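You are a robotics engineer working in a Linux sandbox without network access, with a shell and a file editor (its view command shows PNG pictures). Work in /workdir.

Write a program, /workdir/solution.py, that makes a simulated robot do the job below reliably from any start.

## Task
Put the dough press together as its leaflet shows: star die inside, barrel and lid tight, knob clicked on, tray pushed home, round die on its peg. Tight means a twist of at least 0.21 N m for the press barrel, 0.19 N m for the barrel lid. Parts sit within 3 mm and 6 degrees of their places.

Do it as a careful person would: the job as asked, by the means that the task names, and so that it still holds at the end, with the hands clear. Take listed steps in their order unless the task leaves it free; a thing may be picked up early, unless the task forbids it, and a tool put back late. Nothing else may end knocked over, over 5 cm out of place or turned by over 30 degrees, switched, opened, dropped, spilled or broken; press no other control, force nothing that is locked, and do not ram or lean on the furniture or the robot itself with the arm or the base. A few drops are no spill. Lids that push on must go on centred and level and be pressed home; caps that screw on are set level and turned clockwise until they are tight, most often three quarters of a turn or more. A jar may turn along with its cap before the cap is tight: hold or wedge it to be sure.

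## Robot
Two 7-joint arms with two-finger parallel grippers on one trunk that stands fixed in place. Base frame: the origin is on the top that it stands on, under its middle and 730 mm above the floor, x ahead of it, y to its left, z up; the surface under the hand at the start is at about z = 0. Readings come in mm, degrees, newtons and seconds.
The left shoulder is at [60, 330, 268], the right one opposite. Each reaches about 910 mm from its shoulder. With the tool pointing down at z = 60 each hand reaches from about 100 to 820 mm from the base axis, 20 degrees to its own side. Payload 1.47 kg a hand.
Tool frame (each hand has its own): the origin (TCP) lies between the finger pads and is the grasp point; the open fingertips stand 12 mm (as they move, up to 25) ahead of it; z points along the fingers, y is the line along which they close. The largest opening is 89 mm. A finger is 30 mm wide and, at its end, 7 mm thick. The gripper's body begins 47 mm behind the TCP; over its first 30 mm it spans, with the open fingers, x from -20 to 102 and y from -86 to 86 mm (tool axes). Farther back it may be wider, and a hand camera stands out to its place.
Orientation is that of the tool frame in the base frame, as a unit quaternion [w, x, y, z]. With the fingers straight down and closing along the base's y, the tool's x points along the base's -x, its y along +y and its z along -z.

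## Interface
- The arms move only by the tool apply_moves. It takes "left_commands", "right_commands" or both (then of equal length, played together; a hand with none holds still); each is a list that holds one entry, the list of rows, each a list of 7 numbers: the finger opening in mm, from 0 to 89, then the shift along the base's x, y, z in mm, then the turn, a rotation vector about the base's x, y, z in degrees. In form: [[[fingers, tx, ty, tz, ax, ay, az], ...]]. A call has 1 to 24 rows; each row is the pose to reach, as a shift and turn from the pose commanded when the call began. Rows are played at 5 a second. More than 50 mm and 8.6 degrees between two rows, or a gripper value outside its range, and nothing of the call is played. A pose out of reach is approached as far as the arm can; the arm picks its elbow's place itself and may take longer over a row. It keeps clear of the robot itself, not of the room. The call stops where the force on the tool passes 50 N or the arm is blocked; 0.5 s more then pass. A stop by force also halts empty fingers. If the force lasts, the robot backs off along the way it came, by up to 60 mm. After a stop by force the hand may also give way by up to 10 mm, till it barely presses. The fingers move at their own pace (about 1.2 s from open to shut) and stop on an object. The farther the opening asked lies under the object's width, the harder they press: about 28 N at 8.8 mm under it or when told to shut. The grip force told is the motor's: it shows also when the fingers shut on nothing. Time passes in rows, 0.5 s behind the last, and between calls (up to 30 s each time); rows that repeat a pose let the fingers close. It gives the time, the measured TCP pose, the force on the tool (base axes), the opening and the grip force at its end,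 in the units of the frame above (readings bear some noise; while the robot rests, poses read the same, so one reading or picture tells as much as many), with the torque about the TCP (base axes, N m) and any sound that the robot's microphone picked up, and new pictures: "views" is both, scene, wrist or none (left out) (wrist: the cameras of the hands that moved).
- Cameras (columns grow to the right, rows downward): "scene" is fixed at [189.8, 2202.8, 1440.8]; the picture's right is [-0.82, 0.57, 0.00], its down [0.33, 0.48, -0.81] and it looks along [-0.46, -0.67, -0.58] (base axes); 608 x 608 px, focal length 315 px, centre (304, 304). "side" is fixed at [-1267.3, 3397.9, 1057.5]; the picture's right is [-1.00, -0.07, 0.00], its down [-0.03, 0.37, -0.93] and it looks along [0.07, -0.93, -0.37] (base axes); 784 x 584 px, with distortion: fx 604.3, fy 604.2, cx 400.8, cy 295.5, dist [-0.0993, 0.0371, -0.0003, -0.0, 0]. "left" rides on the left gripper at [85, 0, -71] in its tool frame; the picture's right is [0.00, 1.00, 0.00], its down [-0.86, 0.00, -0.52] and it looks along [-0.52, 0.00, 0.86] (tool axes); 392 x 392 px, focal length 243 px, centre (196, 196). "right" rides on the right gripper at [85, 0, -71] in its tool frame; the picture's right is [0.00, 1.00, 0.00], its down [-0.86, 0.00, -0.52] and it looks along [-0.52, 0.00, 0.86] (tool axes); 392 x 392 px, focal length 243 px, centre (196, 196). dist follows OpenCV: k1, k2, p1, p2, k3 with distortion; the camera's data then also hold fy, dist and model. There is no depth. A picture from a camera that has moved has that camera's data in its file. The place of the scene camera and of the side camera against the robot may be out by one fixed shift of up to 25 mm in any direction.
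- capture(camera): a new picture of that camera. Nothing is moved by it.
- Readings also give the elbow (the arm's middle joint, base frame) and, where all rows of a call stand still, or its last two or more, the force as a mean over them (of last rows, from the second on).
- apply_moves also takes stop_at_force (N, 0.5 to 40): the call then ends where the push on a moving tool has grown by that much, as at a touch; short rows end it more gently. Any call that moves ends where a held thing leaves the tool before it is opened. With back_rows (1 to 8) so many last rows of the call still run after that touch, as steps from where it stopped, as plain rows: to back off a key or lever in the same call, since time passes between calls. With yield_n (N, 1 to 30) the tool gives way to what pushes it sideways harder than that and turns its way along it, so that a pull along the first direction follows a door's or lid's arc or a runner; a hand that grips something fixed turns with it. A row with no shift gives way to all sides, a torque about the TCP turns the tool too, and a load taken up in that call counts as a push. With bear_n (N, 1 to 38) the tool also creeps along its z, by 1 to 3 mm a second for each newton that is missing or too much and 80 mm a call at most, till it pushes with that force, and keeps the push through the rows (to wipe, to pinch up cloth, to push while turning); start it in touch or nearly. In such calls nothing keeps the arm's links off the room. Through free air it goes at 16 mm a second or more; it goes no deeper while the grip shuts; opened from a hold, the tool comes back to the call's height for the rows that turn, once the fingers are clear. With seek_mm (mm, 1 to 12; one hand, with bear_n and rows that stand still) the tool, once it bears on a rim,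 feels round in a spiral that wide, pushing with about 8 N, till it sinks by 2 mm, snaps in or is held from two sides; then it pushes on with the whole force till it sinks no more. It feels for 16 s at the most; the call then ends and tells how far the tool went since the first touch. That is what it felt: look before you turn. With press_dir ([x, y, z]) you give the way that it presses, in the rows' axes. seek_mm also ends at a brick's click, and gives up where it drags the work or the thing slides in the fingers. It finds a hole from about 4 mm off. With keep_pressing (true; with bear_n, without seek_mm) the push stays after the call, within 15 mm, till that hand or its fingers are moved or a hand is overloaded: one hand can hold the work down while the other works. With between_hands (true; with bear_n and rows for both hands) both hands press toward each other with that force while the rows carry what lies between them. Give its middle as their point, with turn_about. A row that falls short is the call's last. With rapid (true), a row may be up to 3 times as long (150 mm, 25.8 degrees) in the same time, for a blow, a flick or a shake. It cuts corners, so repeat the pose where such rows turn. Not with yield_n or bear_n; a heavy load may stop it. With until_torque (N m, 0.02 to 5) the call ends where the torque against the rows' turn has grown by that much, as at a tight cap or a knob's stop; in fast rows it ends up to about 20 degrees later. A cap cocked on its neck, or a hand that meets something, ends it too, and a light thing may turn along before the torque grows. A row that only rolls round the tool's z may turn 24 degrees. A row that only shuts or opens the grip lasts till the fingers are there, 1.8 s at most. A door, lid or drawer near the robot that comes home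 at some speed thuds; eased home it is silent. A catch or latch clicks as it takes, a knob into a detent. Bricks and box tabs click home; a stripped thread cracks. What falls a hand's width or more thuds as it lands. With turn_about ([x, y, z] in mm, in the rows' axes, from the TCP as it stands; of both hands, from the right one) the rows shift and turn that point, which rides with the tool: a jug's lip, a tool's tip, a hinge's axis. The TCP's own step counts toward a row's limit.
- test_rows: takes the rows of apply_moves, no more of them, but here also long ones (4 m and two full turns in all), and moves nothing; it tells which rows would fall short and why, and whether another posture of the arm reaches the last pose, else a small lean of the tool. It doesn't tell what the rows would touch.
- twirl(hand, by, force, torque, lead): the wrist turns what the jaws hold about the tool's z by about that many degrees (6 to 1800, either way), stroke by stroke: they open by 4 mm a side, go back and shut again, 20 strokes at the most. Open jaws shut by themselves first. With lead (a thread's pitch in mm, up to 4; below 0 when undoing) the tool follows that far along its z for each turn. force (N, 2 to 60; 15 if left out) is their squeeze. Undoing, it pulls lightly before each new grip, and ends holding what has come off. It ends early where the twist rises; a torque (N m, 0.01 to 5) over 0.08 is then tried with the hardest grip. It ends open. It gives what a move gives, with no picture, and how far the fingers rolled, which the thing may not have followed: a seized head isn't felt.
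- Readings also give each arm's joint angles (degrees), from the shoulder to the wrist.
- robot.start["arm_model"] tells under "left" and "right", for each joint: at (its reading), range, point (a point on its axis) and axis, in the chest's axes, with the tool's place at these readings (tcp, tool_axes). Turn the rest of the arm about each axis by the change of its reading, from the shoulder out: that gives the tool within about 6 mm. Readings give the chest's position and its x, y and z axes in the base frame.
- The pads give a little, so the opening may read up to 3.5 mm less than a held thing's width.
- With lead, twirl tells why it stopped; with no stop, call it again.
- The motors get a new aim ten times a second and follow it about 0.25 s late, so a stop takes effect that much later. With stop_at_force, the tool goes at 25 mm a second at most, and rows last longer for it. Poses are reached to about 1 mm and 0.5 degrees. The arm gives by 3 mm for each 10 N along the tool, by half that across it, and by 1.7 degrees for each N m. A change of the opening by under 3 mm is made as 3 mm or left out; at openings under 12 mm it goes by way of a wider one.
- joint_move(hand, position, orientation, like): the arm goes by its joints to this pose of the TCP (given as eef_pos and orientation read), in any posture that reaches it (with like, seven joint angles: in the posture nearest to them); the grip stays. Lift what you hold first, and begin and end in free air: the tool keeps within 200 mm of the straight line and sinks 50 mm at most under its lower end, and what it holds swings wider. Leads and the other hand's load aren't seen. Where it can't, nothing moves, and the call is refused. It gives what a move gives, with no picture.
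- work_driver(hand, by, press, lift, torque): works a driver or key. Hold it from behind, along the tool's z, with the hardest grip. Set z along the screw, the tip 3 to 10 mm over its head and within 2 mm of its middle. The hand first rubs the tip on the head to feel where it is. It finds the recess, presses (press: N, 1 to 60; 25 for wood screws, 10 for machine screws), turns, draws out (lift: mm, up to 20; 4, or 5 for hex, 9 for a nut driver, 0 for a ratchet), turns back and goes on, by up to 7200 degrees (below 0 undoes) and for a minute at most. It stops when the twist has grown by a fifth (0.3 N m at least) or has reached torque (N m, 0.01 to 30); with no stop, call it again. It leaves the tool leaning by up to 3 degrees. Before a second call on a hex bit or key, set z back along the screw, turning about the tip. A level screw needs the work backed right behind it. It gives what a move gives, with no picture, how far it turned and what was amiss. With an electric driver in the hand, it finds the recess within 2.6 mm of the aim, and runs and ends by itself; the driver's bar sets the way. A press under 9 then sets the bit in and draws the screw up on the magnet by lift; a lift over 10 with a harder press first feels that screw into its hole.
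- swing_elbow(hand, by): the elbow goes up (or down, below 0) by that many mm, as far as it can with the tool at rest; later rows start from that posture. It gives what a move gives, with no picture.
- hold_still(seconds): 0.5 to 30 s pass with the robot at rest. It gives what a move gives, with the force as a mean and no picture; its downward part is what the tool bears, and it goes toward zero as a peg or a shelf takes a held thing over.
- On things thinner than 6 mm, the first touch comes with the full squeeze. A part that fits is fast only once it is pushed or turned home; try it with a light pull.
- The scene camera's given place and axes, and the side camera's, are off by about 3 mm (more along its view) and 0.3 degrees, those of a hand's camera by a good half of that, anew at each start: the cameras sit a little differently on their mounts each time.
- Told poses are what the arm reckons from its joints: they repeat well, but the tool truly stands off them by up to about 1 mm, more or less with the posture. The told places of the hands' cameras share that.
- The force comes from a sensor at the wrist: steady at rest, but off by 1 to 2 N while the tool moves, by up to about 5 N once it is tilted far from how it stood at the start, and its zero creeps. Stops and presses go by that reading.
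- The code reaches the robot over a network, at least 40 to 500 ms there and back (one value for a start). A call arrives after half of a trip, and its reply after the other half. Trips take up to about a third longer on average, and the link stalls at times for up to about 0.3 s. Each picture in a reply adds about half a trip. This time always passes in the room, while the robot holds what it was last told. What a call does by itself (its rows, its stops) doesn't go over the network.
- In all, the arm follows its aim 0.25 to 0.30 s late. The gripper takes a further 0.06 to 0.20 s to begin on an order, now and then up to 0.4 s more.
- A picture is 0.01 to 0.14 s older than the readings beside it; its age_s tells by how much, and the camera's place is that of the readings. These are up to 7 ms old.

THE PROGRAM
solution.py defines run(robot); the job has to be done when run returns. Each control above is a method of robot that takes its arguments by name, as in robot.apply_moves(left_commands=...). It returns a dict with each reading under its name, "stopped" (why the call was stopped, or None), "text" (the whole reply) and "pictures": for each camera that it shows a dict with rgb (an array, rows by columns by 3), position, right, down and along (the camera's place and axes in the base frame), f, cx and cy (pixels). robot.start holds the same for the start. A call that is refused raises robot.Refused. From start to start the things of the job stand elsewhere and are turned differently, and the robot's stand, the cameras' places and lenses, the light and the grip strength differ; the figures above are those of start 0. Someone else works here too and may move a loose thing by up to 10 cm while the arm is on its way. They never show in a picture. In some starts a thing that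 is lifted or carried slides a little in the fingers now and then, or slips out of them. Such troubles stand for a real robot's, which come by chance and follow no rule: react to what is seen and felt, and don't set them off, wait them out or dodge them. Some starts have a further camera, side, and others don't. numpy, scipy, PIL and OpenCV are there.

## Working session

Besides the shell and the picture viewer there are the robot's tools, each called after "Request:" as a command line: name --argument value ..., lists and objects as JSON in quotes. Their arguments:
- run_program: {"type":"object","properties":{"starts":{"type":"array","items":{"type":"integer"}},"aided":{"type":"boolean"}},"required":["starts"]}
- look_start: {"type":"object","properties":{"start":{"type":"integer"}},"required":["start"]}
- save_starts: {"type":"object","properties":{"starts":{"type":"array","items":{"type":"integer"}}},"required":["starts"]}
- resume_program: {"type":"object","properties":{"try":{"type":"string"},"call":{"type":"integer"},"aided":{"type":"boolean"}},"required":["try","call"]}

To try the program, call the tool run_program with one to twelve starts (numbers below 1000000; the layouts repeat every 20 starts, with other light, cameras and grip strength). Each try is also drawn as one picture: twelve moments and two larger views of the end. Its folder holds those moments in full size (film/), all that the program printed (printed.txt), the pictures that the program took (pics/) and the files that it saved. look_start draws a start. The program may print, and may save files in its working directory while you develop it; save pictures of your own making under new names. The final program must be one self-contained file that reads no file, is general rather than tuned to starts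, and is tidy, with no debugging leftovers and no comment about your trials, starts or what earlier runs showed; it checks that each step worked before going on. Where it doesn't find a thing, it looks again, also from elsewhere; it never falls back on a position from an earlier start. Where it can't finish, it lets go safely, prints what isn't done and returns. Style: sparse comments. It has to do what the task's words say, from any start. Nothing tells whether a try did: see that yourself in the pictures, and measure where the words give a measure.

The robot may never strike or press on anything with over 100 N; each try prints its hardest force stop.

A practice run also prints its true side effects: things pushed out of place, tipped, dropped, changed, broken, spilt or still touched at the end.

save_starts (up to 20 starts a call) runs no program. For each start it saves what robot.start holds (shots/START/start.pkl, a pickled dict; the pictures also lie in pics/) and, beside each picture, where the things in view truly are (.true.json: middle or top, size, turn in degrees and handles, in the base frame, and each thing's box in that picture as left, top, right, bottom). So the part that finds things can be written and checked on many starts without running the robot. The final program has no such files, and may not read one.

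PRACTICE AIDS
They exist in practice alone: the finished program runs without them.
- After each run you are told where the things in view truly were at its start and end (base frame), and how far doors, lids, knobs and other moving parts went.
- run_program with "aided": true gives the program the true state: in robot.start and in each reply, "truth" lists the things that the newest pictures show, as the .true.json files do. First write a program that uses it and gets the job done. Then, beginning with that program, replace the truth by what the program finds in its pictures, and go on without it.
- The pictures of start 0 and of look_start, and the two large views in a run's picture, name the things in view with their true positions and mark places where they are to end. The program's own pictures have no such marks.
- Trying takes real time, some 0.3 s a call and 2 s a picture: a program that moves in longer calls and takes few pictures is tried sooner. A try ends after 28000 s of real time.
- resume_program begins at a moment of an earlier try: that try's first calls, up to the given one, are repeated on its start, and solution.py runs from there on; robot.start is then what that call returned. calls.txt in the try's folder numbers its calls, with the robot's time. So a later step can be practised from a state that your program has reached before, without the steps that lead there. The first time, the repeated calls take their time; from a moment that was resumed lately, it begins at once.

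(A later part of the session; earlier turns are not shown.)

```bash
cd /workdir; cat dev/p0_head.py dev/p1_shapes.py
```

```text
"""Assemble the dough press in the leaflet's order, guided by the two wrist cameras and by touch."""
import itertools
from dataclasses import dataclass

import cv2
import numpy as np
from scipy.ndimage import map_coordinates
from scipy.optimize import least_squares
from scipy.spatial.transform import Rotation

X, Y, Z = np.eye(3)
HANDS = ("left", "right")
DOWN = np.diag([-1.0, 1.0, -1.0])
CAMERA_AT = np.array([85.0, 0.0, -71.0])
CAMERA_ALONG = np.array([-0.515, 0.0, 0.857])


class Trouble(Exception):
    """A step went wrong; it may be tried again."""


class Awkward(Trouble):
    """A part can't be taken as needed where it is."""


class Refusal(Trouble):
    """The robot would not take a call."""


class Missing(Trouble):
    """A part is nowhere to be seen."""


def turn(axis, degrees):
    return Rotation.from_rotvec(np.radians(degrees) * np.asarray(axis, float)).as_matrix()


def rotvec(R):
    return np.degrees(Rotation.from_matrix(R).as_rotvec())


def norm(v):
    return np.linalg.norm(v, axis=-1)


def heading(v):
    return float(np.degrees(np.arctan2(v[1], v[0])))


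def wrap(angle, period=360.0):
    return (angle + period / 2) % period - period / 2


def tip_reach(opening):
    """How far the fingertips stand ahead of the TCP."""
    return float(np.interp(opening, [0, 12, 25, 43, 56, 70, 89], [24.2, 25.0, 25.0, 23.8, 21.5, 18.4, 12.4]))


@dataclass
class Pose:
    p: np.ndarray
    R: np.ndarray

    def __mul__(self, other):
        return Pose(self.at(other.p), self.R @ other.R)

    def at(self, points):
        return np.asarray(points, float) @ self.R.T + self.p

    def inverse(self):
        return Pose(-self.p @ self.R, self.R.T)

    def shifted(self, by):
        return Pose(self.p + by, self.R)

    def backed(self, by):
        return self.shifted(-by * self.R[:, 2])

    @property
    def tilt(self):
        return float(np.degrees(np.arccos(np.clip(self.R[2, 2], -1, 1))))


def upright(x=0.0, y=0.0, yaw=0.0, z=0.0):
    return Pose(np.array([x, y, z], float), turn(Z, yaw))


# Shapes, each a list of convex pieces in the part's own frame (origin under its foot, z up)

def lathe(*rings):
    a = np.linspace(0, 2 * np.pi, 40, endpoint=False)
    return np.vstack([np.c_[r * np.cos(a), r * np.sin(a), np.full(len(a), z)] for r, z in rings])


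def slab(x0, x1, y0, y1, z0, z1, corner=0.0):
    points = []
    for k, (x, y) in enumerate([(x1 - corner, y1 - corner), (x0 + corner, y1 - corner),
                                (x0 + corner, y0 + corner), (x1 - corner, y0 + corner)]):
        for a in np.radians(90 * k + np.linspace(0, 90, 4 if corner else 1)):
            points += [[x + corner * np.cos(a), y + corner * np.sin(a), z] for z in (z0, z1)]
    return np.array(points)


def spokes(*radii):
    return np.stack([lathe((r, 0))[::2] for r in np.linspace(*radii, 12)], 1)


@dataclass
class Part:
    """lies: the tilts at which it can rest; face: its flat top; cavity: lines across the rim of its open side."""
    colour: str
    pieces: list
    width: float
    height: float
    lies: tuple
    face: np.ndarray = None
    cavity: np.ndarray = None

    @property
    def middle(self):
        return self.height / 2 * Z

    @property
    def points(self):
        return np.vstack([(p + np.roll(p, len(p) * k // 8, 0))[::7] / 2 for p in self.pieces for k in (0, 1, 2, 4)])

    def at(self, pose):
        return [pose.at(piece) for piece in self.pieces]

    def lowest(self, pose):
        return np.vstack(self.at(pose))[:, 2].min()

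    def resting(self, R):
        """Its pose on the table, turned so, with its middle over the origin."""
        return Pose(-R @ self.middle * [1, 1, 0] - self.lowest(Pose(0 * Z, R)) * Z, R)


STAR_DIE, BARREL, PLUNGER, LID, KNOB, TRAY, ROUND_DIE = STEPS = (
    "star die", "press barrel", "plunger", "barrel lid", "palm knob", "catch tray", "round die")
DIE = [lathe((20.6, 0), (21.2, 11))], 43, 12, (0, 90), lathe((21.2, 11))
PARTS = {
    STAR_DIE: Part("yellow", *DIE),
    BARREL: Part("orange", [lathe((29.4, 0), (29.4, 24)), lathe((23, 10), (23, 85)), lathe((22, 80), (22, 104))],
                 47, 105, (0, 95, 180)),
    PLUNGER: Part("red", [lathe((12, 0), (16.7, 3.7), (17, 15.5)), lathe((5.6, 5), (5.6, 112)),
                          lathe((4, 100), (4, 123), (2, 125))], 12, 125, (0, 96)),
    LID: Part("purple", [lathe((26.2, 0), (27.8, 17), (27.4, 18.5))], 56, 20, (0, 90, 180), lathe((25, 18.5)),
              spokes(26, 16)),
    KNOB: Part("red", [lathe((12, 0), (18, 4), (19.7, 10), (20.2, 15), (19.5, 20), (16.5, 25), (10, 28.3), (3, 30))],
               41, 30, (0, 109, 170)),
    TRAY: Part("yellow", [np.vstack([slab(-57.3, 57.3, -27.8, 27.8, 24, 25, 7.5), slab(-55.2, 55.2, -27.6, 27.6, 0, 1, 7.5)])],
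               56, 26, (0, 90, 180), slab(-57.3, 57.3, -27.8, 27.8, 25, 25, 7.5),
               np.array([np.linspace([x, 26 * s, 26], [x, 10 * s, 26], 12) for x in range(-40, 41, 10) for s in (1, -1)])),
    ROUND_DIE: Part("green", *DIE),
}


def resting_poses(name):
    part = PARTS[name]
    turns = [turn(Y, tilt) for tilt in part.lies] + [turn(X, 90)] * (name == TRAY)
    return [part.resting(R) for R in turns]


def settled(name, pose):
    """The pose on the table that the part takes by turning as little as it can."""
    up = pose.R[2]
    ups = [turn(Z, heading(up)) @ turn(Y, tilt) @ Z for tilt in PARTS[name].lies]
    nearest = max([X, -X, Y, -Y, Z, -Z] if name == TRAY else ups, key=up.dot)
    axis = np.cross(nearest, up)
    return PARTS[name].resting(pose.R @ turn(axis / max(norm(axis), 1e-9), np.degrees(np.arcsin(norm(axis)))))


# The stand's frame: origin on the table under the neck, x toward the leaflet
PLATE_TOP, DECK_TOP, NECK_TOP, PEG_TOP = 12.0, 72.0, 87.0, 40.0
PEG = np.array([-30.0, -104.0, 0.0])
STAND = [slab(-83.7, 58.5, -142.7, 74.0, 0.5, 10.2, 4.5), slab(-82.2, 57.0, -141.2, 72.5, 0, 11.7, 3.5),
         slab(-35, 41, -62.2, 63.2, 64.5, 72.1), lathe((25.5, 72), (25.5, NECK_TOP)),
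         slab(-32, 38, 46, 58, 12, 72), slab(-32, 38, -58, -46, 12, 72)]
FITTINGS = [lathe((4, 0), (4, PEG_TOP)) + PEG, slab(-78, 41, 29, 38, 12, 20), slab(-78, 41, -38, -29, 12, 20)]
# Keep-out zone over the other kit on the bench
NEXT_KIT = [slab(-142, -40, 458, 1200, 0, 24), slab(-40, 60, 461, 1200, 0, 62), slab(60, 140, 475, 1200, 0, 138),
            slab(140, 400, 480, 1200, 0, 280)]


@dataclass
class Seat:
    """Where a part's foot ends up in the stand's frame.

    entry: the foot's height where the part first meets the press; proud: how far it stands out till it is turned
    or pressed; feeler: the opening with which the fingertips can feel its top."""
    x: float
    y: float
    z: float
    entry: float
    proud: float = 0.0
    feeler: float = 0.0

    def pose(self, yaw=0.0):
        return upright(self.x, self.y, yaw, self.z)


SEATS = {STAR_DIE: Seat(0, 0, 84, NECK_TOP), BARREL: Seat(0, 0, 75, 96, 5.5, 34), PLUNGER: Seat(0, 0, 96, 180),
         LID: Seat(0, 0, 166, 221, 5.5, 30), KNOB: Seat(0, 0, 209, 221, 1.5), TRAY: Seat(-22, 0, PLATE_TOP, 20),
         ROUND_DIE: Seat(*PEG[:2], PLATE_TOP, PEG_TOP, 0, 18)}

# The leaflet's frame: origin under the middle of its foot; it leans back by 30 degrees
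LEAN = np.tan(np.radians(30))
LEAFLET_PLAN = np.array([[LEAN * z, y, z] for y in (-152, -48) for z in (14, 75)])
```

```bash
cd /workdir; cat dev/p3_arm.py dev/p4_motion.py
```

```text
# Kinematics and clearance

# Balls that cover the right arm at its zero readings, from its foot: link, x, y, z, radius
ARM_BALLS = np.array([
    (0, 0, 0, 200, 52), (0, 0, 15, 267, 62), (1, 0, 85, 267, 58), (1, 0, 85, 330, 52), (1, 0, 60, 385, 52),
    (1, 0, 10, 420, 55), (2, 0, 0, 470, 50), (2, 25, 5, 520, 52), (2, 52, 15, 560, 56), (3, 52, -75, 560, 59),
    (3, 25, -85, 610, 38), (3, 0, -70, 650, 38), (3, -25, 0, 640, 46), (3, -25, 0, 680, 47), (3, -25, 0, 725, 46),
    (4, -25, 0, 775, 44), (4, -25, -35, 815, 40), (4, -25, -70, 855, 36), (4, -25, -70, 904, 45),
    (5, -25, 0, 904, 42), (5, -65, 0, 905, 48), (5, -101, 0, 895, 44), (5, -101, 0, 945, 42),
    (5, -101, 0, 985, 40)], float)
GRIPPER_BALLS = np.array([(0, 0, -5, 42), (0, 50, -55, 40), (0, -50, -55, 40), (0, 0, -90, 55), (0, 0, -150, 48),
                          (90, 0, -84, 28), (-46, 0, -98, 27)], float)
# The camera post between the arms
POST_FOOT = [lathe((54, 0), (54, 62)), lathe((40, 62), (40, 90)), slab(-100, 70, -25, 25, 88, 107)]
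POST = [-22, 0, 107], [-120, 0, 800], 34
LINK = np.r_[ARM_BALLS[:, 0], np.full(len(GRIPPER_BALLS), 7)].astype(int)
RADII = np.r_[ARM_BALLS[:, 4], GRIPPER_BALLS[:, 3]]


def hand_balls(opening):
    """Balls that cover the gripper and its camera in the tool frame: x, y, z, radius."""
    tip, g = tip_reach(opening), opening / 2
    side = [(x, g + 3.5, tip - z, 3.8) for x in (-12, -4, 4, 12) for z in (4, 11)]
    side += [(x, g + 7.5, tip - z, 8) for x in (-8, 8) for z in (21, 33, 45)]
    side += [(0, g + 16, tip - 50, 11), (0, g + 27, tip - 64, 11), (0, g + 38, tip - 80, 11), (0, g + 24, -80, 12),
             (3, 27, -75, 27), (0, 15, -102, 37), (0, 8, -135, 41), (0, 48, -168, 13)]
    side += [(x, y, -58, 12) for x in (-10, 17) for y in (13, 39)]
    middle = [(0, 0, -166, 42), (-46, 0, -98, 26), (90, 0, -84, 25), (58, 0, -110, 14)]
    return np.array(side + [(x, -y, z, r) for x, y, z, r in side] + middle, float)


class Arm:
    def __init__(self, start, hand):
        model = start["arm_model"][hand]
        chest = Pose(np.array(start["chest position"], float), np.array(start["chest axes"], float).T)
        self.low, self.high = np.array(model["range"], float).T
        self.set_axes(chest.at(model["point"]), np.array(model["axis"], float) @ chest.R.T)
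        tool_axes = Rotation.from_matrix(chest.R @ np.array(model["tool_axes"], float).T).as_matrix()
        R, t = (a[0] for a in self.frames(-np.array(model["at"], float)))
        self.set_axes(np.einsum("jab,jb->ja", R, self.point) + t, np.einsum("jab,jb->ja", R, self.axis))
        self.tcp = Pose(t[6], R[6]) * Pose(chest.at(model["tcp"]), tool_axes)
        self.foot = self.point[0] * [1, 1, 0]
        self.inward = -np.sign(self.foot[1])
        self.centres = np.vstack([ARM_BALLS[:, 1:4] * [1, self.inward, 1] + self.foot, self.tcp.at(GRIPPER_BALLS[:, :3])])

    def set_axes(self, point, axis):
        self.point, self.axis = point, axis / norm(axis)[:, None]
        self.skew = np.array([np.cross(np.eye(3), a) for a in self.axis])

    def frames(self, q):
        q = np.radians(np.atleast_2d(q))[..., None, None]
        steps = np.eye(3) + np.sin(q) * self.skew + (1 - np.cos(q)) * (self.skew @ self.skew)
        moves = self.point - np.einsum("njab,jb->nja", steps, self.point)
        R, t = [steps[:, 0]], [moves[:, 0]]
        for j in range(1, 7):
            t.append(t[-1] + np.einsum("nab,nb->na", R[-1], moves[:, j]))
            R.append(R[-1] @ steps[:, j])
        return np.stack(R, 1), np.stack(t, 1)

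    def tool(self, q):
        R, t = self.frames(q)
        return R[:, 6] @ self.tcp.p + t[:, 6], R[:, 6] @ self.tcp.R

    def balls(self, q):
        R, t = self.frames(q)
        link = np.minimum(LINK, 6)
        return np.einsum("nmab,mb->nma", R[:, link], self.centres) + t[:, link]

    def seed(self, p, swivel):
        q = np.tile([0.0, -5, 0, 125, 0, 60, 0], (len(p), 1))
        q[:, 0] = self.inward * np.degrees(np.arctan2(*(p - self.foot)[:, 1::-1].T)) - swivel
        q[:, 2] = swivel
        return q

    def solve(self, p, axes, q, rounds=25):
        """Joint angles for many poses at once, the third joint kept as in q; and which were reached."""
        q, free = np.array(q, float), [0, 1, 3, 4, 5]
        for _ in range(rounds):
            R, t = self.frames(q)
            at, z = R[:, 6] @ self.tcp.p + t[:, 6], R[:, 6] @ self.tcp.R[:, 2]
            error = np.concatenate([(p - at) / 300, axes[:, :, 2] - z], 1)
            if np.abs(error).max() < 3e-4:
                break
            spin = np.einsum("njab,jb->nja", R[:, free], self.axis[free])
            pivot = np.einsum("njab,jb->nja", R[:, free], self.point[free]) + t[:, free]
            J = np.concatenate([np.cross(spin, at[:, None] - pivot) / 300, np.cross(spin, z[:, None])], 2)
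            step = np.linalg.solve(J @ J.transpose(0, 2, 1) + 5e-4 * np.eye(5), J @ error[..., None])[..., 0]
            q[:, free] += np.degrees(step / np.maximum(1, np.abs(step).max(1, keepdims=True) / 0.5))
            q[:, :6] = np.clip(q[:, :6], self.low[:6], self.high[:6])
        now = self.tool(q)[1]
        roll = np.degrees(np.arctan2((axes[:, :, 0] * now[:, :, 1]).sum(1), (axes[:, :, 0] * now[:, :, 0]).sum(1)))
        q[:, 6] = wrap(q[:, 6] + roll * np.sign(self.axis[6] @ self.tcp.R[:, 2]))
        return q, norm(error) < 3e-3

    def strain(self, q):
        """How awkward a posture is."""
        room = np.minimum(q - self.low, self.high - q)
        return (np.maximum(0, 35 - room) ** 2).sum(1) / 150 + 100 * (room.min(1) < 7) \
            + np.abs(q[:, 2]) / 60 + np.maximum(0, 25 - np.abs(q[:, 5])) / 5 + (np.abs(q[:, 4]) / 90) ** 2 \
            + np.maximum(0, -q[:, 1] - 45) / 10 + np.maximum(0, 45 - q[:, 3]) / 10


def solid_distance(points, pose, pieces):
    """Distance to convex pieces, each taken as its bounding box cut by its bounding cylinder."""
    local = (points - pose.p) @ pose.R
    radial = norm(local[..., :2])
    best = np.inf
    for piece in pieces:
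        low, high = piece.min(0), piece.max(0)
        d = np.maximum(low - local, local - high)
        box = norm(np.maximum(d, 0)) + np.minimum(d.max(-1), 0)
        r = radial - norm(piece[:, :2]).max()
        tube = np.hypot(np.maximum(r, 0), np.maximum(d[..., 2], 0)) + np.minimum(np.maximum(r, d[..., 2]), 0)
        best = np.minimum(best, np.maximum(box, tube))
    return best


def rod_distance(points, a, b, radius):
    a, b = np.asarray(a, float), np.asarray(b, float)
    share = np.clip((points - a) @ (b - a) / ((b - a) @ (b - a)), 0, 1)
    return norm(points - a - share[..., None] * (b - a)) - radius


class Bench:
    """What is known of the table: the stand, the leaflet and where each part is."""

    def __init__(self):
        self.stand = None
        self.leaflet = None
        self.parts = {}
        self.fitted = set()
        self.tumbled = set()
        self.last_seen = {}

    def forget(self, name, near=None):
        """The part has to be looked for again; given a place near it, it may now be any way up."""
        pose = self.parts.pop(name, None)
        self.fitted.discard(name)
        if near is not None:
            self.tumbled.add(name)
            self.last_seen[name] = near * [1, 1, 0]
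        elif pose is not None:
            self.last_seen[name] = pose.at(PARTS[name].middle) * [1, 1, 0]

    def tower(self):
        """The pieces of the press that stand over its plate."""
        pieces = [] if self.stand is None else [self.stand.at(piece) for piece in STAND[2:]]
        return pieces + [piece for name in self.fitted & {BARREL, LID} for piece in PARTS[name].at(self.parts[name])]

    def possible(self, name, pose):
        """Whether the part can be there without reaching into the table or the stand."""
        points = pose.at(PARTS[name].points)
        return points[:, 2].min() > -7 and solid_distance(points, self.stand, STAND[:3] + STAND[4:]).min() > -3.5

    def leaflet_distance(self, points):
        if self.leaflet is not None:
            (x, y, z), half = np.moveaxis(points - self.leaflet.p, -1, 0), 220
        else:
            foot = 420 if self.stand is None else self.stand.p[0] + 90
            (x, y, z), half = np.moveaxis(points - foot * X, -1, 0), 2000
        d = np.stack([(LEAN * z - x) / np.hypot(1, LEAN) - 8, np.abs(y) - half, z - 268], -1)
        return norm(np.maximum(d, 0)) + np.minimum(d.max(-1), 0)

    def room_distance(self, points):
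        """Distance to the walls, the leaflet and the camera post."""
        front, right = (630, -490) if self.stand is None else self.stand.p[:2] + [371, -575]
        walls = np.minimum(front - points[..., 0], points[..., 1] - right)
        post = np.minimum(solid_distance(points, upright(), POST_FOOT), rod_distance(points, *POST))
        return np.minimum(np.minimum(walls, post), self.leaflet_distance(points))

    def clutter_distance(self, points, skip=()):
        """Distance to the stand, the parts and the kit next door."""
        if self.stand is None:
            return points[..., 2] - 150
        best = solid_distance(points, self.stand, STAND + FITTINGS)
        for name, pose in self.parts.items():
            if name not in skip:
                best = np.minimum(best, solid_distance(points, pose, PARTS[name].pieces))
        return np.minimum(best, solid_distance(points, self.stand, NEXT_KIT))


# Motion

SWIVELS = (0.0, 25.0, -25.0, 55.0, -55.0)
LIFTS = np.array([0.0, 8, 20, 35, 55, 80, 110, 135, 165, 200])
ROOM = 22.0
# Costs from here on mean that a move can't be made
BARRED = 100.0


@dataclass
class Load:
    """A held part: its pose in the tool frame, its width there, how it can rest, and what fit_slide read at first."""
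    name: str
    held: Pose
    width: float
    rest: Pose
    sag: float = None


def other(hand):
    return HANDS[hand == "left"]


def between(ours, theirs):
    """Room between two arms' balls, for many postures of the first."""
    return (norm(ours[:, :, None] - theirs) - RADII[:, None] - RADII).min((1, 2)) - 20


def placed(poses, balls, lift):
    return np.array([pose.at(balls[:, :3]) for pose in poses]) + np.reshape(lift, (-1, 1, 1)) * Z


def crowding(gap):
    """The cost of working with so little room round the gripper."""
    return np.maximum(0, 30 - gap) ** 2 / 40 + BARRED * (gap < 1.5)


class Mover:
    """Both arms: readings, clearance-checked joint moves and straight moves."""

    def __init__(self, robot):
        self.robot, self.bench = robot, Bench()
        self.state = dict(robot.start)
        self.arms = {h: Arm(robot.start, h) for h in HANDS}
        self.aim = {h: self.pose(h) for h in HANDS}
        self.opening = {h: min(89.0, self.width(h)) for h in HANDS}
        self.load = {h: None for h in HANDS}
        self.fix = {h: None for h in HANDS}
        self.parked = set()
        self.random = np.random.default_rng(0)
        self.whim = 0.0

    def call(self, control, **arguments):
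        try:
            reply = getattr(self.robot, control)(**arguments)
        except self.robot.Refused as refusal:
            raise Refusal(f"{control} was refused: {refusal}") from None
        self.state.update(reply)
        for hand, load in self.load.items():
            if load and self.width(hand) < load.width - 7:
                self.load[hand] = None
                self.bench.forget(load.name, self.pose(hand).p)
                raise Trouble(f"the {load.name} slipped out of the fingers")
        if "left the tool" in (reply["stopped"] or ""):
            self.call("hold_still", seconds=1.5)
        return reply

    def pose(self, hand):
        w, x, y, z = self.state[hand + "_orientation"]
        return Pose(np.array(self.state[hand + "_eef_pos"], float), Rotation.from_quat([x, y, z, w]).as_matrix())

    def joints(self, hand):
        return np.array(self.state[hand + "_joint angles"], float)

    def width(self, hand):
        return float(self.state[hand + "_grip_width"])

    def aimed(self, hand, goal=None):
        """Rows count from the commanded pose, so keep track of it."""
        now = self.pose(hand)
        near = goal is not None and norm(goal.p - now.p) < 2.5 and norm(rotvec(goal.R @ now.R.T)) < 1.5
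        self.aim[hand] = goal if near else now

    def play(self, hand, rows, **options):
        aim, last = self.aim[hand], rows[-1]
        commands = [[float(v) for v in (self.opening[hand], *row)] for row in rows]
        reply = self.call("apply_moves", **{hand + "_commands": [commands]}, **options)
        free = not reply["stopped"] and set(options) <= {"stop_at_force"}
        self.aimed(hand, Pose(aim.p + last[:3], turn(last[3:], 1) @ aim.R) if free else None)
        return reply

    def grip(self, hand, opening):
        self.opening[hand] = float(np.clip(opening, 0, 89))
        self.play(hand, np.zeros((2, 6)))

    def line(self, hand, goal, step, **options):
        """Straight move; returns the last reply."""
        for _ in range(20):
            now = self.aim[hand]
            way = np.r_[goal.p - now.p, rotvec(goal.R @ now.R.T)]
            count = int(np.ceil(max(norm(way[:3]) / step, norm(way[3:]) / 6, 1)))
            rows = [way * (k + 1) / count for k in range(min(count, 23))]
            reply = self.play(hand, rows + rows[-1:], **options)
            if reply["stopped"] or len(rows) == count:
                return reply
        raise Trouble(f"the {hand} hand made no headway")

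    def go(self, hand, goal, step=25.0):
        for _ in range(2):
            stopped = self.line(hand, goal, step)["stopped"]
            if stopped:
                raise Trouble(f"the {hand} hand was {stopped}")
            if norm(self.pose(hand).p - goal.p) < 3:
                return
        raise Trouble(f"the {hand} hand did not get there")

    def touch(self, hand, goal, force=5.0, step=2.0):
        """Move toward the goal till something is in the way twice at one place. Returns whether anything was."""
        last = np.inf
        for _ in range(6):
            stopped = self.line(hand, goal, step, stop_at_force=force)["stopped"]
            left = norm(self.pose(hand).p - goal.p)
            if not stopped and left > 5:
                raise Trouble(f"the {hand} hand did not get there")
            if not stopped or left > last - 0.8:
                break
            last = left
        return bool(stopped)

    def look(self, hand):
        self.call("hold_still", seconds=0.5)
        picture = self.call("capture", camera=hand)["pictures"][hand]
        return View(picture, self.pose(hand), self.width(hand), self.fix[hand], self.bench.tower())

    def headroom(self, poses, balls, lift=0.0):
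        """Height of the gripper at many poses over what clears the loose parts, even if they have been shifted."""
        centres, floor = placed(poses, balls, lift), 25.0
        for name in set(PARTS) - self.bench.fitted - {load.name for load in self.load.values() if load}:
            pose, top = self.bench.parts.get(name), PARTS[name].height
            if pose is not None:
                away = norm((centres - pose.at(PARTS[name].middle))[..., :2]) - balls[:, 3]
                top = pose.at(PARTS[name].points)[:, 2].max() - np.maximum(0, away - 130)
            floor = np.maximum(floor, top)
        return (centres[..., 2] - balls[:, 3] - floor - 30).min(1)

    def tool_balls(self, hand, load=None):
        load = load or self.load[hand]
        if load is None:
            return hand_balls(self.width(hand))
        points = load.held.at(PARTS[load.name].points)
        return np.vstack([hand_balls(load.width), np.c_[points, np.full(len(points), 3.0)]])

    def tool_gap(self, poses, balls, skip=(), lift=0.0):
        """Room between the gripper at many poses and the things on and round the table."""
        centres = placed(poses, balls, lift)
        gap = np.minimum(self.bench.room_distance(centres), self.bench.clutter_distance(centres, skip))
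        for arm in self.arms.values():
            gap = np.minimum(gap, rod_distance(centres, arm.foot, arm.foot + 260 * Z, 62))
        return (gap - balls[:, 3]).min(1)

    def lifts(self, poses, balls, least=0.0):
        """How far to lift from each of these poses so as to be in the clear."""
        lifts = LIFTS[LIFTS >= least]
        merit = [np.minimum(self.tool_gap(poses, balls, lift=lift), ROOM + 4) - 0.02 * lift
                 + 10 * np.minimum(self.headroom(poses, balls, lift), 0) for lift in lifts]
        return lifts[np.argmax(merit, 0)]

    def arm_gap(self, hand, q):
        """Room between the arm and the room, itself and both pedestals, at many postures."""
        centres = self.arms[hand].balls(q)
        gap = (self.bench.room_distance(centres) - RADII)[:, (LINK > 0) & (LINK < 7)].min(1)
        forearm = (LINK > 3) & (LINK < 7)
        low = centres[:, forearm]
        gap = np.minimum(gap, (np.minimum(self.bench.clutter_distance(low), low[..., 2]) - RADII[forearm]).min(1))
        a, b = np.nonzero((LINK[:, None] - LINK >= 3) & (LINK[:, None] >= 5) & ~((LINK[:, None] == 7) & (LINK == 4)))
        gap = np.minimum(gap, (norm(centres[:, a] - centres[:, b]) - RADII[a] - RADII[b]).min(1) + 10)
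        for side, bottom, top, radius in ((hand, 0, 200, 52), (other(hand), 0, 200, 55), (other(hand), 267, 330, 115)):
            foot = self.arms[side].foot
            rod = rod_distance(centres, foot + bottom * Z, foot + top * Z, radius)
            gap = np.minimum(gap, (rod - RADII)[:, LINK > 3].min(1))
        return gap

    def postures(self, hand, tracks):
        """For tracks of equally many poses: the best first posture of each, and the cost of following it."""
        arm, count = self.arms[hand], len(tracks)
        p = np.tile([[pose.p for pose in track] for track in tracks], (len(SWIVELS), 1, 1))
        R = np.tile([[pose.R for pose in track] for track in tracks], (len(SWIVELS), 1, 1, 1))
        q, cost, first = arm.seed(p[:, 0], np.repeat(SWIVELS, count)), np.zeros(len(p)), None
        for k in range(p.shape[1]):
            last = q
            q, reached = arm.solve(p[:, k], R[:, k], q, 10 if k else 25)
            gap = self.arm_gap(hand, q)
            cost = np.maximum(cost, arm.strain(q) + np.maximum(0, 70 - gap) ** 2 / 600 + BARRED * (~reached | (gap < 8)))
            if k:
                cost += BARRED * (np.abs(q - last).max(1) > 70)
            else:
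                first = q
        cost += np.abs(first - self.joints(hand)).max(1) / 150 + self.whim * self.random.random(len(cost))
        best = cost.reshape(-1, count).argmin(0) * count + np.arange(count)
        return first[best], cost[best]

    def cheapest(self, hand, tracks, extra=0.0):
        """Index, first posture and cost of the track that suits this arm best."""
        q, cost = self.postures(hand, tracks)
        best = int(np.argmin(cost + extra))
        return best, q[best], (cost + extra)[best]

    def path_gap(self, hand, q):
        poses, balls = [Pose(*pose) for pose in zip(*self.arms[hand].tool(q))], self.tool_balls(hand)
        theirs = self.arms[other(hand)].balls(self.joints(other(hand)))[0]
        return np.min([self.tool_gap(poses, balls), self.headroom(poses, balls) + ROOM + 5, self.arm_gap(hand, q),
                       between(self.arms[hand].balls(q), theirs)], 0)

    def route(self, hand, goal, room, gain):
        """The corners of a clear way through joint space: straight, over the top, or where two random trees meet.

        From a tight spot at either end the way has to gain so many mm of room for each degree."""
        arm, ends = self.arms[hand], np.array([self.joints(hand), goal])
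        spare = self.path_gap(hand, ends) - 3

        def reach(a, b):
            q = np.linspace(a, b, int(np.abs(a - b).max() / 3) + 2)
            needed = np.minimum(room, (spare + gain * np.abs(q[:, None] - ends).max(2)).min(1))
            blocked = self.path_gap(hand, q) < needed
            return q[max(blocked.argmax() - 2, 0)] if blocked.any() else b

        def grow(tree, aim):
            way = min(tree, key=lambda way: norm(way[-1] - aim))
            tree.append(way + [reach(way[-1], aim)])
            return tree[-1][-1]

        def pruned(way):
            k = next(k for k in range(len(way) - 1, 0, -1) if k == 1 or reach(way[0], way[k]) is way[k])
            return [way[k]] + (pruned(way[k:]) if k < len(way) - 1 else [])

        p, R = arm.tool(ends)
        raised = [arm.solve(p + lift * Z, R, ends)[0] for lift in (30, 60, 120, 200)]
        for way in [[ends[0], goal]] + [[ends[0], *pair, goal] for pair in raised]:
            if all(reach(a, b) is b for a, b in zip(way, way[1:])):
                return pruned(way)
        trees = [[ends[0]]], [[goal]]
        for k in range(300):
            aim = ends[0] + self.random.random() * (goal - ends[0]) + self.random.normal(0, 12 + k / 8, 7)
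            tip = grow(trees[k % 2], np.clip(aim, arm.low + 10, arm.high - 10))
            if grow(trees[1 - k % 2], tip) is tip:
                return pruned(trees[0][-1] + trees[1][-1][-2::-1])
        return None

    def leg(self, hand, q, halvings=3):
        """One joint move; where it is refused, two shorter ones."""
        p, R = (a[0] for a in self.arms[hand].tool(q))
        x, y, z, w = Rotation.from_matrix(R).as_quat()
        try:
            stopped = self.call("joint_move", hand=hand, position=p.tolist(),
                                orientation=[float(v) for v in (w, x, y, z)], like=q.tolist())["stopped"]
        except Refusal:
            if not halvings:
                raise
            self.leg(hand, (self.joints(hand) + q) / 2, halvings - 1)
            return self.leg(hand, q, halvings - 1)
        self.aimed(hand, None if stopped else Pose(p, R))
        if stopped:
            raise Trouble(f"the {hand} arm was {stopped}")

    def follow(self, hand, goal):
        way = self.route(hand, goal, ROOM, 0.7) or self.route(hand, goal, ROOM / 2, 0.08)
        if not way:
            raise Trouble(f"there was no clear way for the {hand} arm")
        self.parked.discard(hand)
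        for corner in way:
            start = self.joints(hand)
            legs = int(np.ceil((np.abs(corner - start) / [45, 45, 45, 45, 60, 60, 200]).max() + 1e-6))
            for q in np.linspace(start, corner, legs + 1)[1:]:
                self.leg(hand, q)

    def rise(self, hand):
        """Lift straight up till the gripper and its load are in the clear; a load under the deck is drawn out first."""
        load, stand = self.load[hand], self.bench.stand
        if load:
            tool = stand.inverse() * self.aim[hand]
            x, y, z = (tool * load.held).at(PARTS[load.name].points).T
            side, under = np.sign(tool.p[0]), x[(np.abs(x - 3) < 41) & (np.abs(y) < 46) & (z < DECK_TOP - 10)]
            if len(under):
                self.touch(hand, self.aim[hand].shifted((46 * side - under[np.argmin(side * under)]) * stand.R[:, 0]), 12, 4)
        start = self.aim[hand]
        lift = self.lifts([start], self.tool_balls(hand))[0]
        stopped = lift > 0 and self.line(hand, start.shifted(lift * Z), 20)["stopped"]
        if stopped:
            raise Trouble(f"the {hand} hand was {stopped}")

    def park(self, hand, posture):
        """Fold the arm away on its own side, clear of the other arm's way to this posture and of its work there."""
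        busy = self.arms[other(hand)].balls(np.linspace(self.joints(other(hand)), posture, 6))
        busy = [*busy, *(busy[-1] + lift * Z * (LINK > 2)[:, None] for lift in (-140, -70, 60))]
        options = np.array([(a, b, 0, d, 0, 180 - d - b - tilt, 0) for a in (40, 20, 0, -15, -35)
                            for b in (-45, -30) for d in (110, 125) for tilt in (0, 20)], float)
        options[:, 6] = np.clip(self.joints(hand)[6], -120, 120)
        options = np.vstack([self.joints(hand), options])
        ours = self.arms[hand].balls(options)
        room = np.min([between(ours, theirs) for theirs in busy], 0)
        if hand in self.parked and room[0] > min(40, room.max() - 10):
            return
        self.rise(hand)
        p = self.arms[hand].tool(options)[0]
        merit = 10 * np.minimum(np.minimum(self.path_gap(hand, options), room), 45) \
            + np.minimum(np.abs(p[:, 1]), 450) - 0.5 * p[:, 0]
        self.follow(hand, options[1 + np.argmax(merit[1:])])
        self.parked.add(hand)

    def travel(self, hand, posture):
        self.rise(hand)
        self.park(other(hand), posture)
        self.follow(hand, posture)
```

```bash
cd /workdir; cat dev/p7_hands.py
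```

```text
# Picking up and setting down

LEANS = (0, 15, -15, 30, -30, 45, -45, 56, -56)
GRIP = 14.0
COLLAR = 59.0


@dataclass
class Grasp(Pose):
    """The tool's pose in a part's frame, the part's width there, and how little the grasp is liked."""
    width: float
    cost: float = 0.0

    @property
    def opening(self):
        return max(self.width + 12, 30)


def tips_at(tips, R, width, cost=0.0):
    return Grasp(tips - tip_reach(width) * R[:, 2], R, width, cost)


def holds(name, pose):
    """For a part in this pose: the lines the fingers can close along, and spots for the pads with its width there."""
    part, up = PARTS[name], pose.R[2]
    if name == TRAY and abs(up[1]) > 0.7:
        return [Z], [(part.middle + [x, 20 * np.sign(up[1]), 0], part.height) for x in (42, -42)]
    if name == TRAY:
        return [Y], [(part.middle + x * X, part.width) for x in (0, 32, -32)]
    lines = [turn(Z, heading(up) + spin) @ Y for spin in range(0, 180, 12)]
    heights = {BARREL: (44, 60, 80), PLUNGER: (35, 60, 85)}.get(name, [part.height / 2])
    spots = [(height * Z, part.width) for height in heights] + [(12 * Z, COLLAR)] * (name == BARREL and pose.tilt > 45)
    return [line for line in lines if abs(line @ up) < 0.6], spots[-1:] if pose.tilt > 135 else spots


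def free_grasps(name, pose, rest, leans=LEANS):
    """Grasps that keep the fingertips off the ground both in this pose and in that resting pose."""
    lines, spots = holds(name, pose)
    grounds = [(p.R[2], PARTS[name].lowest(p) - p.p[2]) for p in (pose, rest)]
    grasps = []
    for y, (spot, width), lean in itertools.product(lines, spots, leans):
        z = turn(y, lean) @ np.cross(y, np.cross(y, pose.R[2]))
        z /= norm(z)
        x = np.cross(y, z)
        if any(z @ up > -0.45 for up, _ in grounds):
            continue
        room = [min(((spot + u * x) @ up - level - 3 - 15 * abs(x @ up) - (width / 2 + 13) * abs(y @ up)) / -(z @ up)
                    for up, level in grounds) for u in (0, 9, -9)]
        deepest, u = max(zip(np.minimum(room, 14), (0, 9, -9)), key=lambda option: option[0] - abs(option[1]) / 9)
        for depth, roll in itertools.product([deepest, 4][:int(deepest > -1) + int(deepest > 9)], (1, -1)):
            grasps.append(tips_at(spot + u * x + depth * z, np.c_[roll * x, roll * y, z], width,
                                  (14 - depth) / 3 + abs(lean) / 30 + 8 * abs(y @ pose.R[2]) + 4 * (width == COLLAR)))
    return grasps


def clears(name, pose, grasp):
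    """Whether the open gripper can come straight down to this grasp without meeting the part itself."""
    balls = hand_balls(grasp.opening)
    way = (pose * grasp).at(balls[:, :3]) + LIFTS[:6, None, None] * Z
    return (solid_distance(way, pose, PARTS[name].pieces) - balls[:, 3]).min() > 0.5


def gripper_gap(first, second):
    """Room between two grippers that hold one part by these grasps, as one comes and as the other goes."""
    ours, theirs = hand_balls(first.opening), hand_balls(second.opening)
    return min((norm(first.backed(a).at(ours[:, :3])[:, None] - second.backed(b).at(theirs[:, :3]))
                - ours[:, 3:] - theirs[:, 3]).min() for a, b in ((0, 0), (0, 15), (0, 35), (15, 0), (35, 0)))


class Hands(Looker):
    def descents(self, hand, poses, opening, skip=(), load=None):
        """For tool poses near things: the posture over each, and the cost of going straight down from there."""
        balls = hand_balls(opening)
        q, cost = np.zeros((len(poses), 7)), np.full(len(poses), 2 * BARRED)
        heights = (placed(poses, balls, 0)[..., 2] - balls[:, 3]).min(1)
        clear = np.nonzero((self.tool_gap(poses, balls, skip) >= 1.5) & (heights >= 0.5))[0]
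        if len(clear):
            poses = [poses[k] for k in clear]
            lifts = self.lifts(poses, self.tool_balls(hand, load), 35) if load else self.lifts(poses, balls, 110)
            things = np.min([self.tool_gap(poses, balls, skip, share * lifts) for share in (0, 0.1, 0.25, 0.5, 0.75, 1)], 0)
            q[clear], cost[clear] = self.postures(hand, [[pose.shifted(lift * Z), pose] for pose, lift in zip(poses, lifts)])
            cost[clear] += crowding(things)
        return q, cost

    def choose(self, name, grasps, afterwards):
        """The cheapest hand, grasp and posture over it; afterwards(hand, grasp) is the cost of what follows."""
        pose, options, best, least = self.bench.parts[name], [], None, BARRED
        grasps = [grasp for grasp in grasps if clears(name, pose, grasp)]
        for hand, opening in itertools.product(HANDS, {grasp.opening for grasp in grasps}):
            alike = [grasp for grasp in grasps if grasp.opening == opening]
            q, cost = self.descents(hand, [pose * grasp for grasp in alike], opening, [name])
            options += zip(cost + [grasp.cost for grasp in alike], itertools.repeat(hand), alike, q)
        for k, (cost, hand, grasp, q) in enumerate(sorted(options, key=lambda option: option[0])):
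            if cost > least - 1.5 or best and k > 40:
                break
            cost += afterwards(hand, grasp)
            if cost < least:
                best, least = (hand, grasp, q), cost
        if best is None:
            raise Awkward(f"there was no way to take the {name}")
        return best

    def close_on(self, hand, goal, grasp):
        """Move in to the goal and shut the fingers. Returns whether they now hold something of the right width."""
        if self.touch(hand, goal, 8, 5):
            return False
        self.grip(hand, grasp.width - GRIP)
        return abs(self.width(hand) - grasp.width + 1.5) < 4

    def pick(self, name, grasps, afterwards):
        """Take the part by one of these grasps and lift it. Returns the hand, or None where it has to be sought anew."""
        part, bench = PARTS[name], self.bench
        hand, grasp, q = self.choose(name, grasps, afterwards)
        self.travel(hand, q)
        self.grip(hand, grasp.opening)
        if not self.still_there(hand, name):
            return None
        self.go(hand, (bench.parts[name] * grasp).shifted(55 * Z))
        if not self.still_there(hand, name):
            return None
        pose = bench.parts[name]
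        self.go(hand, (pose * grasp).shifted(50 * Z))
        view = self.close_on(hand, pose * grasp, grasp) and self.look(hand)
        if not view or bare_share(view, part, pose) > 0.6:
            self.grip(hand, grasp.opening + 6)
            self.go(hand, (pose * grasp).shifted(55 * Z))
            bench.forget(name)
            self.whim += 2
            return None
        held = view.tool.inverse() * bench.parts.pop(name)
        held.p[1] = grasp.inverse().p[1]
        sag = None if name == PLUNGER else fit_slide(view, part, view.tool * held)
        self.load[hand] = Load(name, held, self.width(hand), settled(name, pose), sag)
        self.rise(hand)
        return hand

    def check_hold(self, hand):
        """See whether the part has slid in the fingers since it was taken, and allow for it."""
        load, view = self.load[hand], self.look(hand)
        sag = None if load.sag is None else fit_slide(view, PARTS[load.name], view.tool * load.held)
        if sag is not None and abs(sag - load.sag) > 2:
            load.held = load.held.shifted((load.sag - sag) * view.tool.R[2])

    def let_go(self, hand, pose):
        """Open the fingers and leave the part in this pose."""
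        load, self.load[hand] = self.load[hand], None
        self.bench.parts[load.name], self.doubt[load.name] = pose, 3.0
        self.grip(hand, max(load.width + 14, 30))

    def free_spots(self, hand, name):
        """Clear places on the table that this arm reaches with ease."""
        bench, arm = self.bench, self.arms[hand]
        spots = np.array([(x, y, 0) for x in range(200, 601, 40) for y in range(-520, 441, 40)], float)
        room = np.min([np.minimum(bench.room_distance(spots + z * Z), bench.clutter_distance(spots + z * Z, [name]))
                       for z in (10, 60)], 0)
        cost = np.abs(norm(spots - arm.foot) - 400) + norm(spots - bench.stand.p) / 3 + 4 * np.maximum(0, 130 - room) \
            + 1000 * (room < 75)
        return spots[np.argsort(cost)[:12:2]]

    def set_down_plan(self, hand, load, then=()):
        """The best place to rest the load so that one of the grasps in then can take it again.

        Returns its pose there, a posture over it, and the cost."""
        places = [upright(*spot[:2], yaw) * load.rest for spot in self.free_spots(hand, load.name) for yaw in YAWS[::2]]
        poses = [place * load.held.inverse() for place in places]
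        q, cost = self.descents(hand, poses, max(load.width + 14, 30), [load.name], load)
        cost += np.arange(len(places)) // 12 / 4
        if then:
            cost += np.min([self.descents(hand, [place * g for place in places], g.opening, [load.name])[1] for g in then], 0)
        best = int(np.argmin(cost))
        return places[best], q[best], cost[best]

    def set_down(self, hand, then=()):
        load = self.load[hand]
        place, q, cost = self.set_down_plan(hand, load, then)
        if cost >= BARRED:
            place, q, cost = self.set_down_plan(hand, load)
        if cost >= BARRED:
            raise Trouble(f"there was no place to set the {load.name} down")
        self.travel(hand, q)
        goal = place * load.held.inverse()
        self.go(hand, goal.shifted(25 * Z))
        self.touch(hand, goal.shifted(-14 * Z))
        self.let_go(hand, place)
        self.go(hand, self.aim[hand].backed(50).shifted(10 * Z))
        if load.name in self.bench.tumbled:
            self.bench.forget(load.name)

    def move(self, name, rest, then=()):
        """Take the part and set it on a free spot in this resting pose."""
        grasps = free_grasps(name, self.bench.parts[name], rest)
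        hand = self.pick(name, grasps, lambda hand, g: self.set_down_plan(hand, Load(name, g.inverse(), g.width, rest))[2])
        if hand:
            self.load[hand].rest = rest
            self.set_down(hand, then)

    def meeting(self, giver, first, seconds):
        """Where the hands can meet in the air: the part's pose, the taker's grasp and each arm's posture before it."""
        taker, options = other(giver), []
        spots = [np.array([x, y, z]) for x in (250, 330) for y in (-120, 0, 120) for z in (250, 340)]
        turns = [turn(Z, 90 * self.arms[taker].inward + swing) @ turn(Y, pitch) @ turn(Z, roll)
                 for swing in (-25, 25) for pitch in (90, 130) for roll in range(0, 360, 45)]
        for second in seconds:
            places = [Pose(spot, R) * second.inverse() for spot in spots for R in turns]
            q, cost = {}, np.array([place.p[2] / 100 for place in places])
            for hand, grasp in ((giver, first), (taker, second)):
                tracks = [[(place * grasp).backed(80), place * grasp] for place in places]
                q[hand], strain = self.postures(hand, tracks)
                for poses in zip(*tracks):
                    cost += strain / 2 + crowding(self.tool_gap(poses, hand_balls(grasp.opening)) - ROOM)
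            for k in np.argsort(cost)[:20]:
                if between(self.arms[giver].balls(q[giver][k]), self.arms[taker].balls(q[taker][k])[0])[0] > ROOM:
                    options.append((cost[k], places[k], second, {hand: q[hand][k] for hand in HANDS}))
        cost, *plan = min(options, key=lambda option: option[0], default=[BARRED])
        if cost >= BARRED:
            raise Trouble("there was no place for the hands to meet")
        return plan

    def turn_over(self, name, then):
        """Take a part that lies the wrong way up, pass it to the other hand and set it on its foot."""
        pose, seconds = self.bench.parts[name], free_grasps(name, upright(), upright(), (0,))

        def partners(grasp):
            merits = [min(gripper_gap(grasp, second), 12) - second.cost / 3 for second in seconds]
            return [seconds[k] for k in np.argsort(merits)[:-3:-1] if merits[k] > 1]

        giver = self.pick(name, free_grasps(name, pose, pose, LEANS[:5]), lambda _, grasp: BARRED * (not partners(grasp)))
        if not giver:
            return
        taker, load = other(giver), self.load[giver]
        first = load.held.inverse()
        first = Grasp(first.p, first.R, load.width)
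        place, second, postures = self.meeting(giver, first, partners(first))
        self.travel(giver, postures[giver])
        self.grip(taker, second.opening + 4)
        self.follow(taker, postures[taker])
        self.go(giver, place * first)
        self.go(taker, (place * second).backed(40))
        if not self.close_on(taker, place * second, second):
            self.grip(taker, second.opening + 4)
            self.go(taker, (place * second).backed(80))
            raise Trouble(f"the {name} could not be passed to the other hand")
        self.load = {giver: None, taker: Load(name, second.inverse(), self.width(taker), upright())}
        self.grip(giver, first.opening)
        self.go(giver, (place * first).backed(80))
        self.go(taker, (place * second).backed(80))
        self.set_down(taker, then)

    def straighten(self, name, then):
        """Bring the part a step nearer to standing on its foot where one of the grasps in then can take it."""
        pose = self.bench.parts[name]
        rest = settled(name, pose)
        try:
            if pose.tilt > 115 or name == TRAY and abs(pose.R[2, 1]) > 0.7:
                self.turn_over(name, then)
            else:
                self.move(name, upright(), then)
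        except Awkward:
            if rest.tilt < 1:
                raise
            self.move(name, rest, [g for g in free_grasps(name, rest, upright(), (45, -45)) if g.width != COLLAR][-4:])
```

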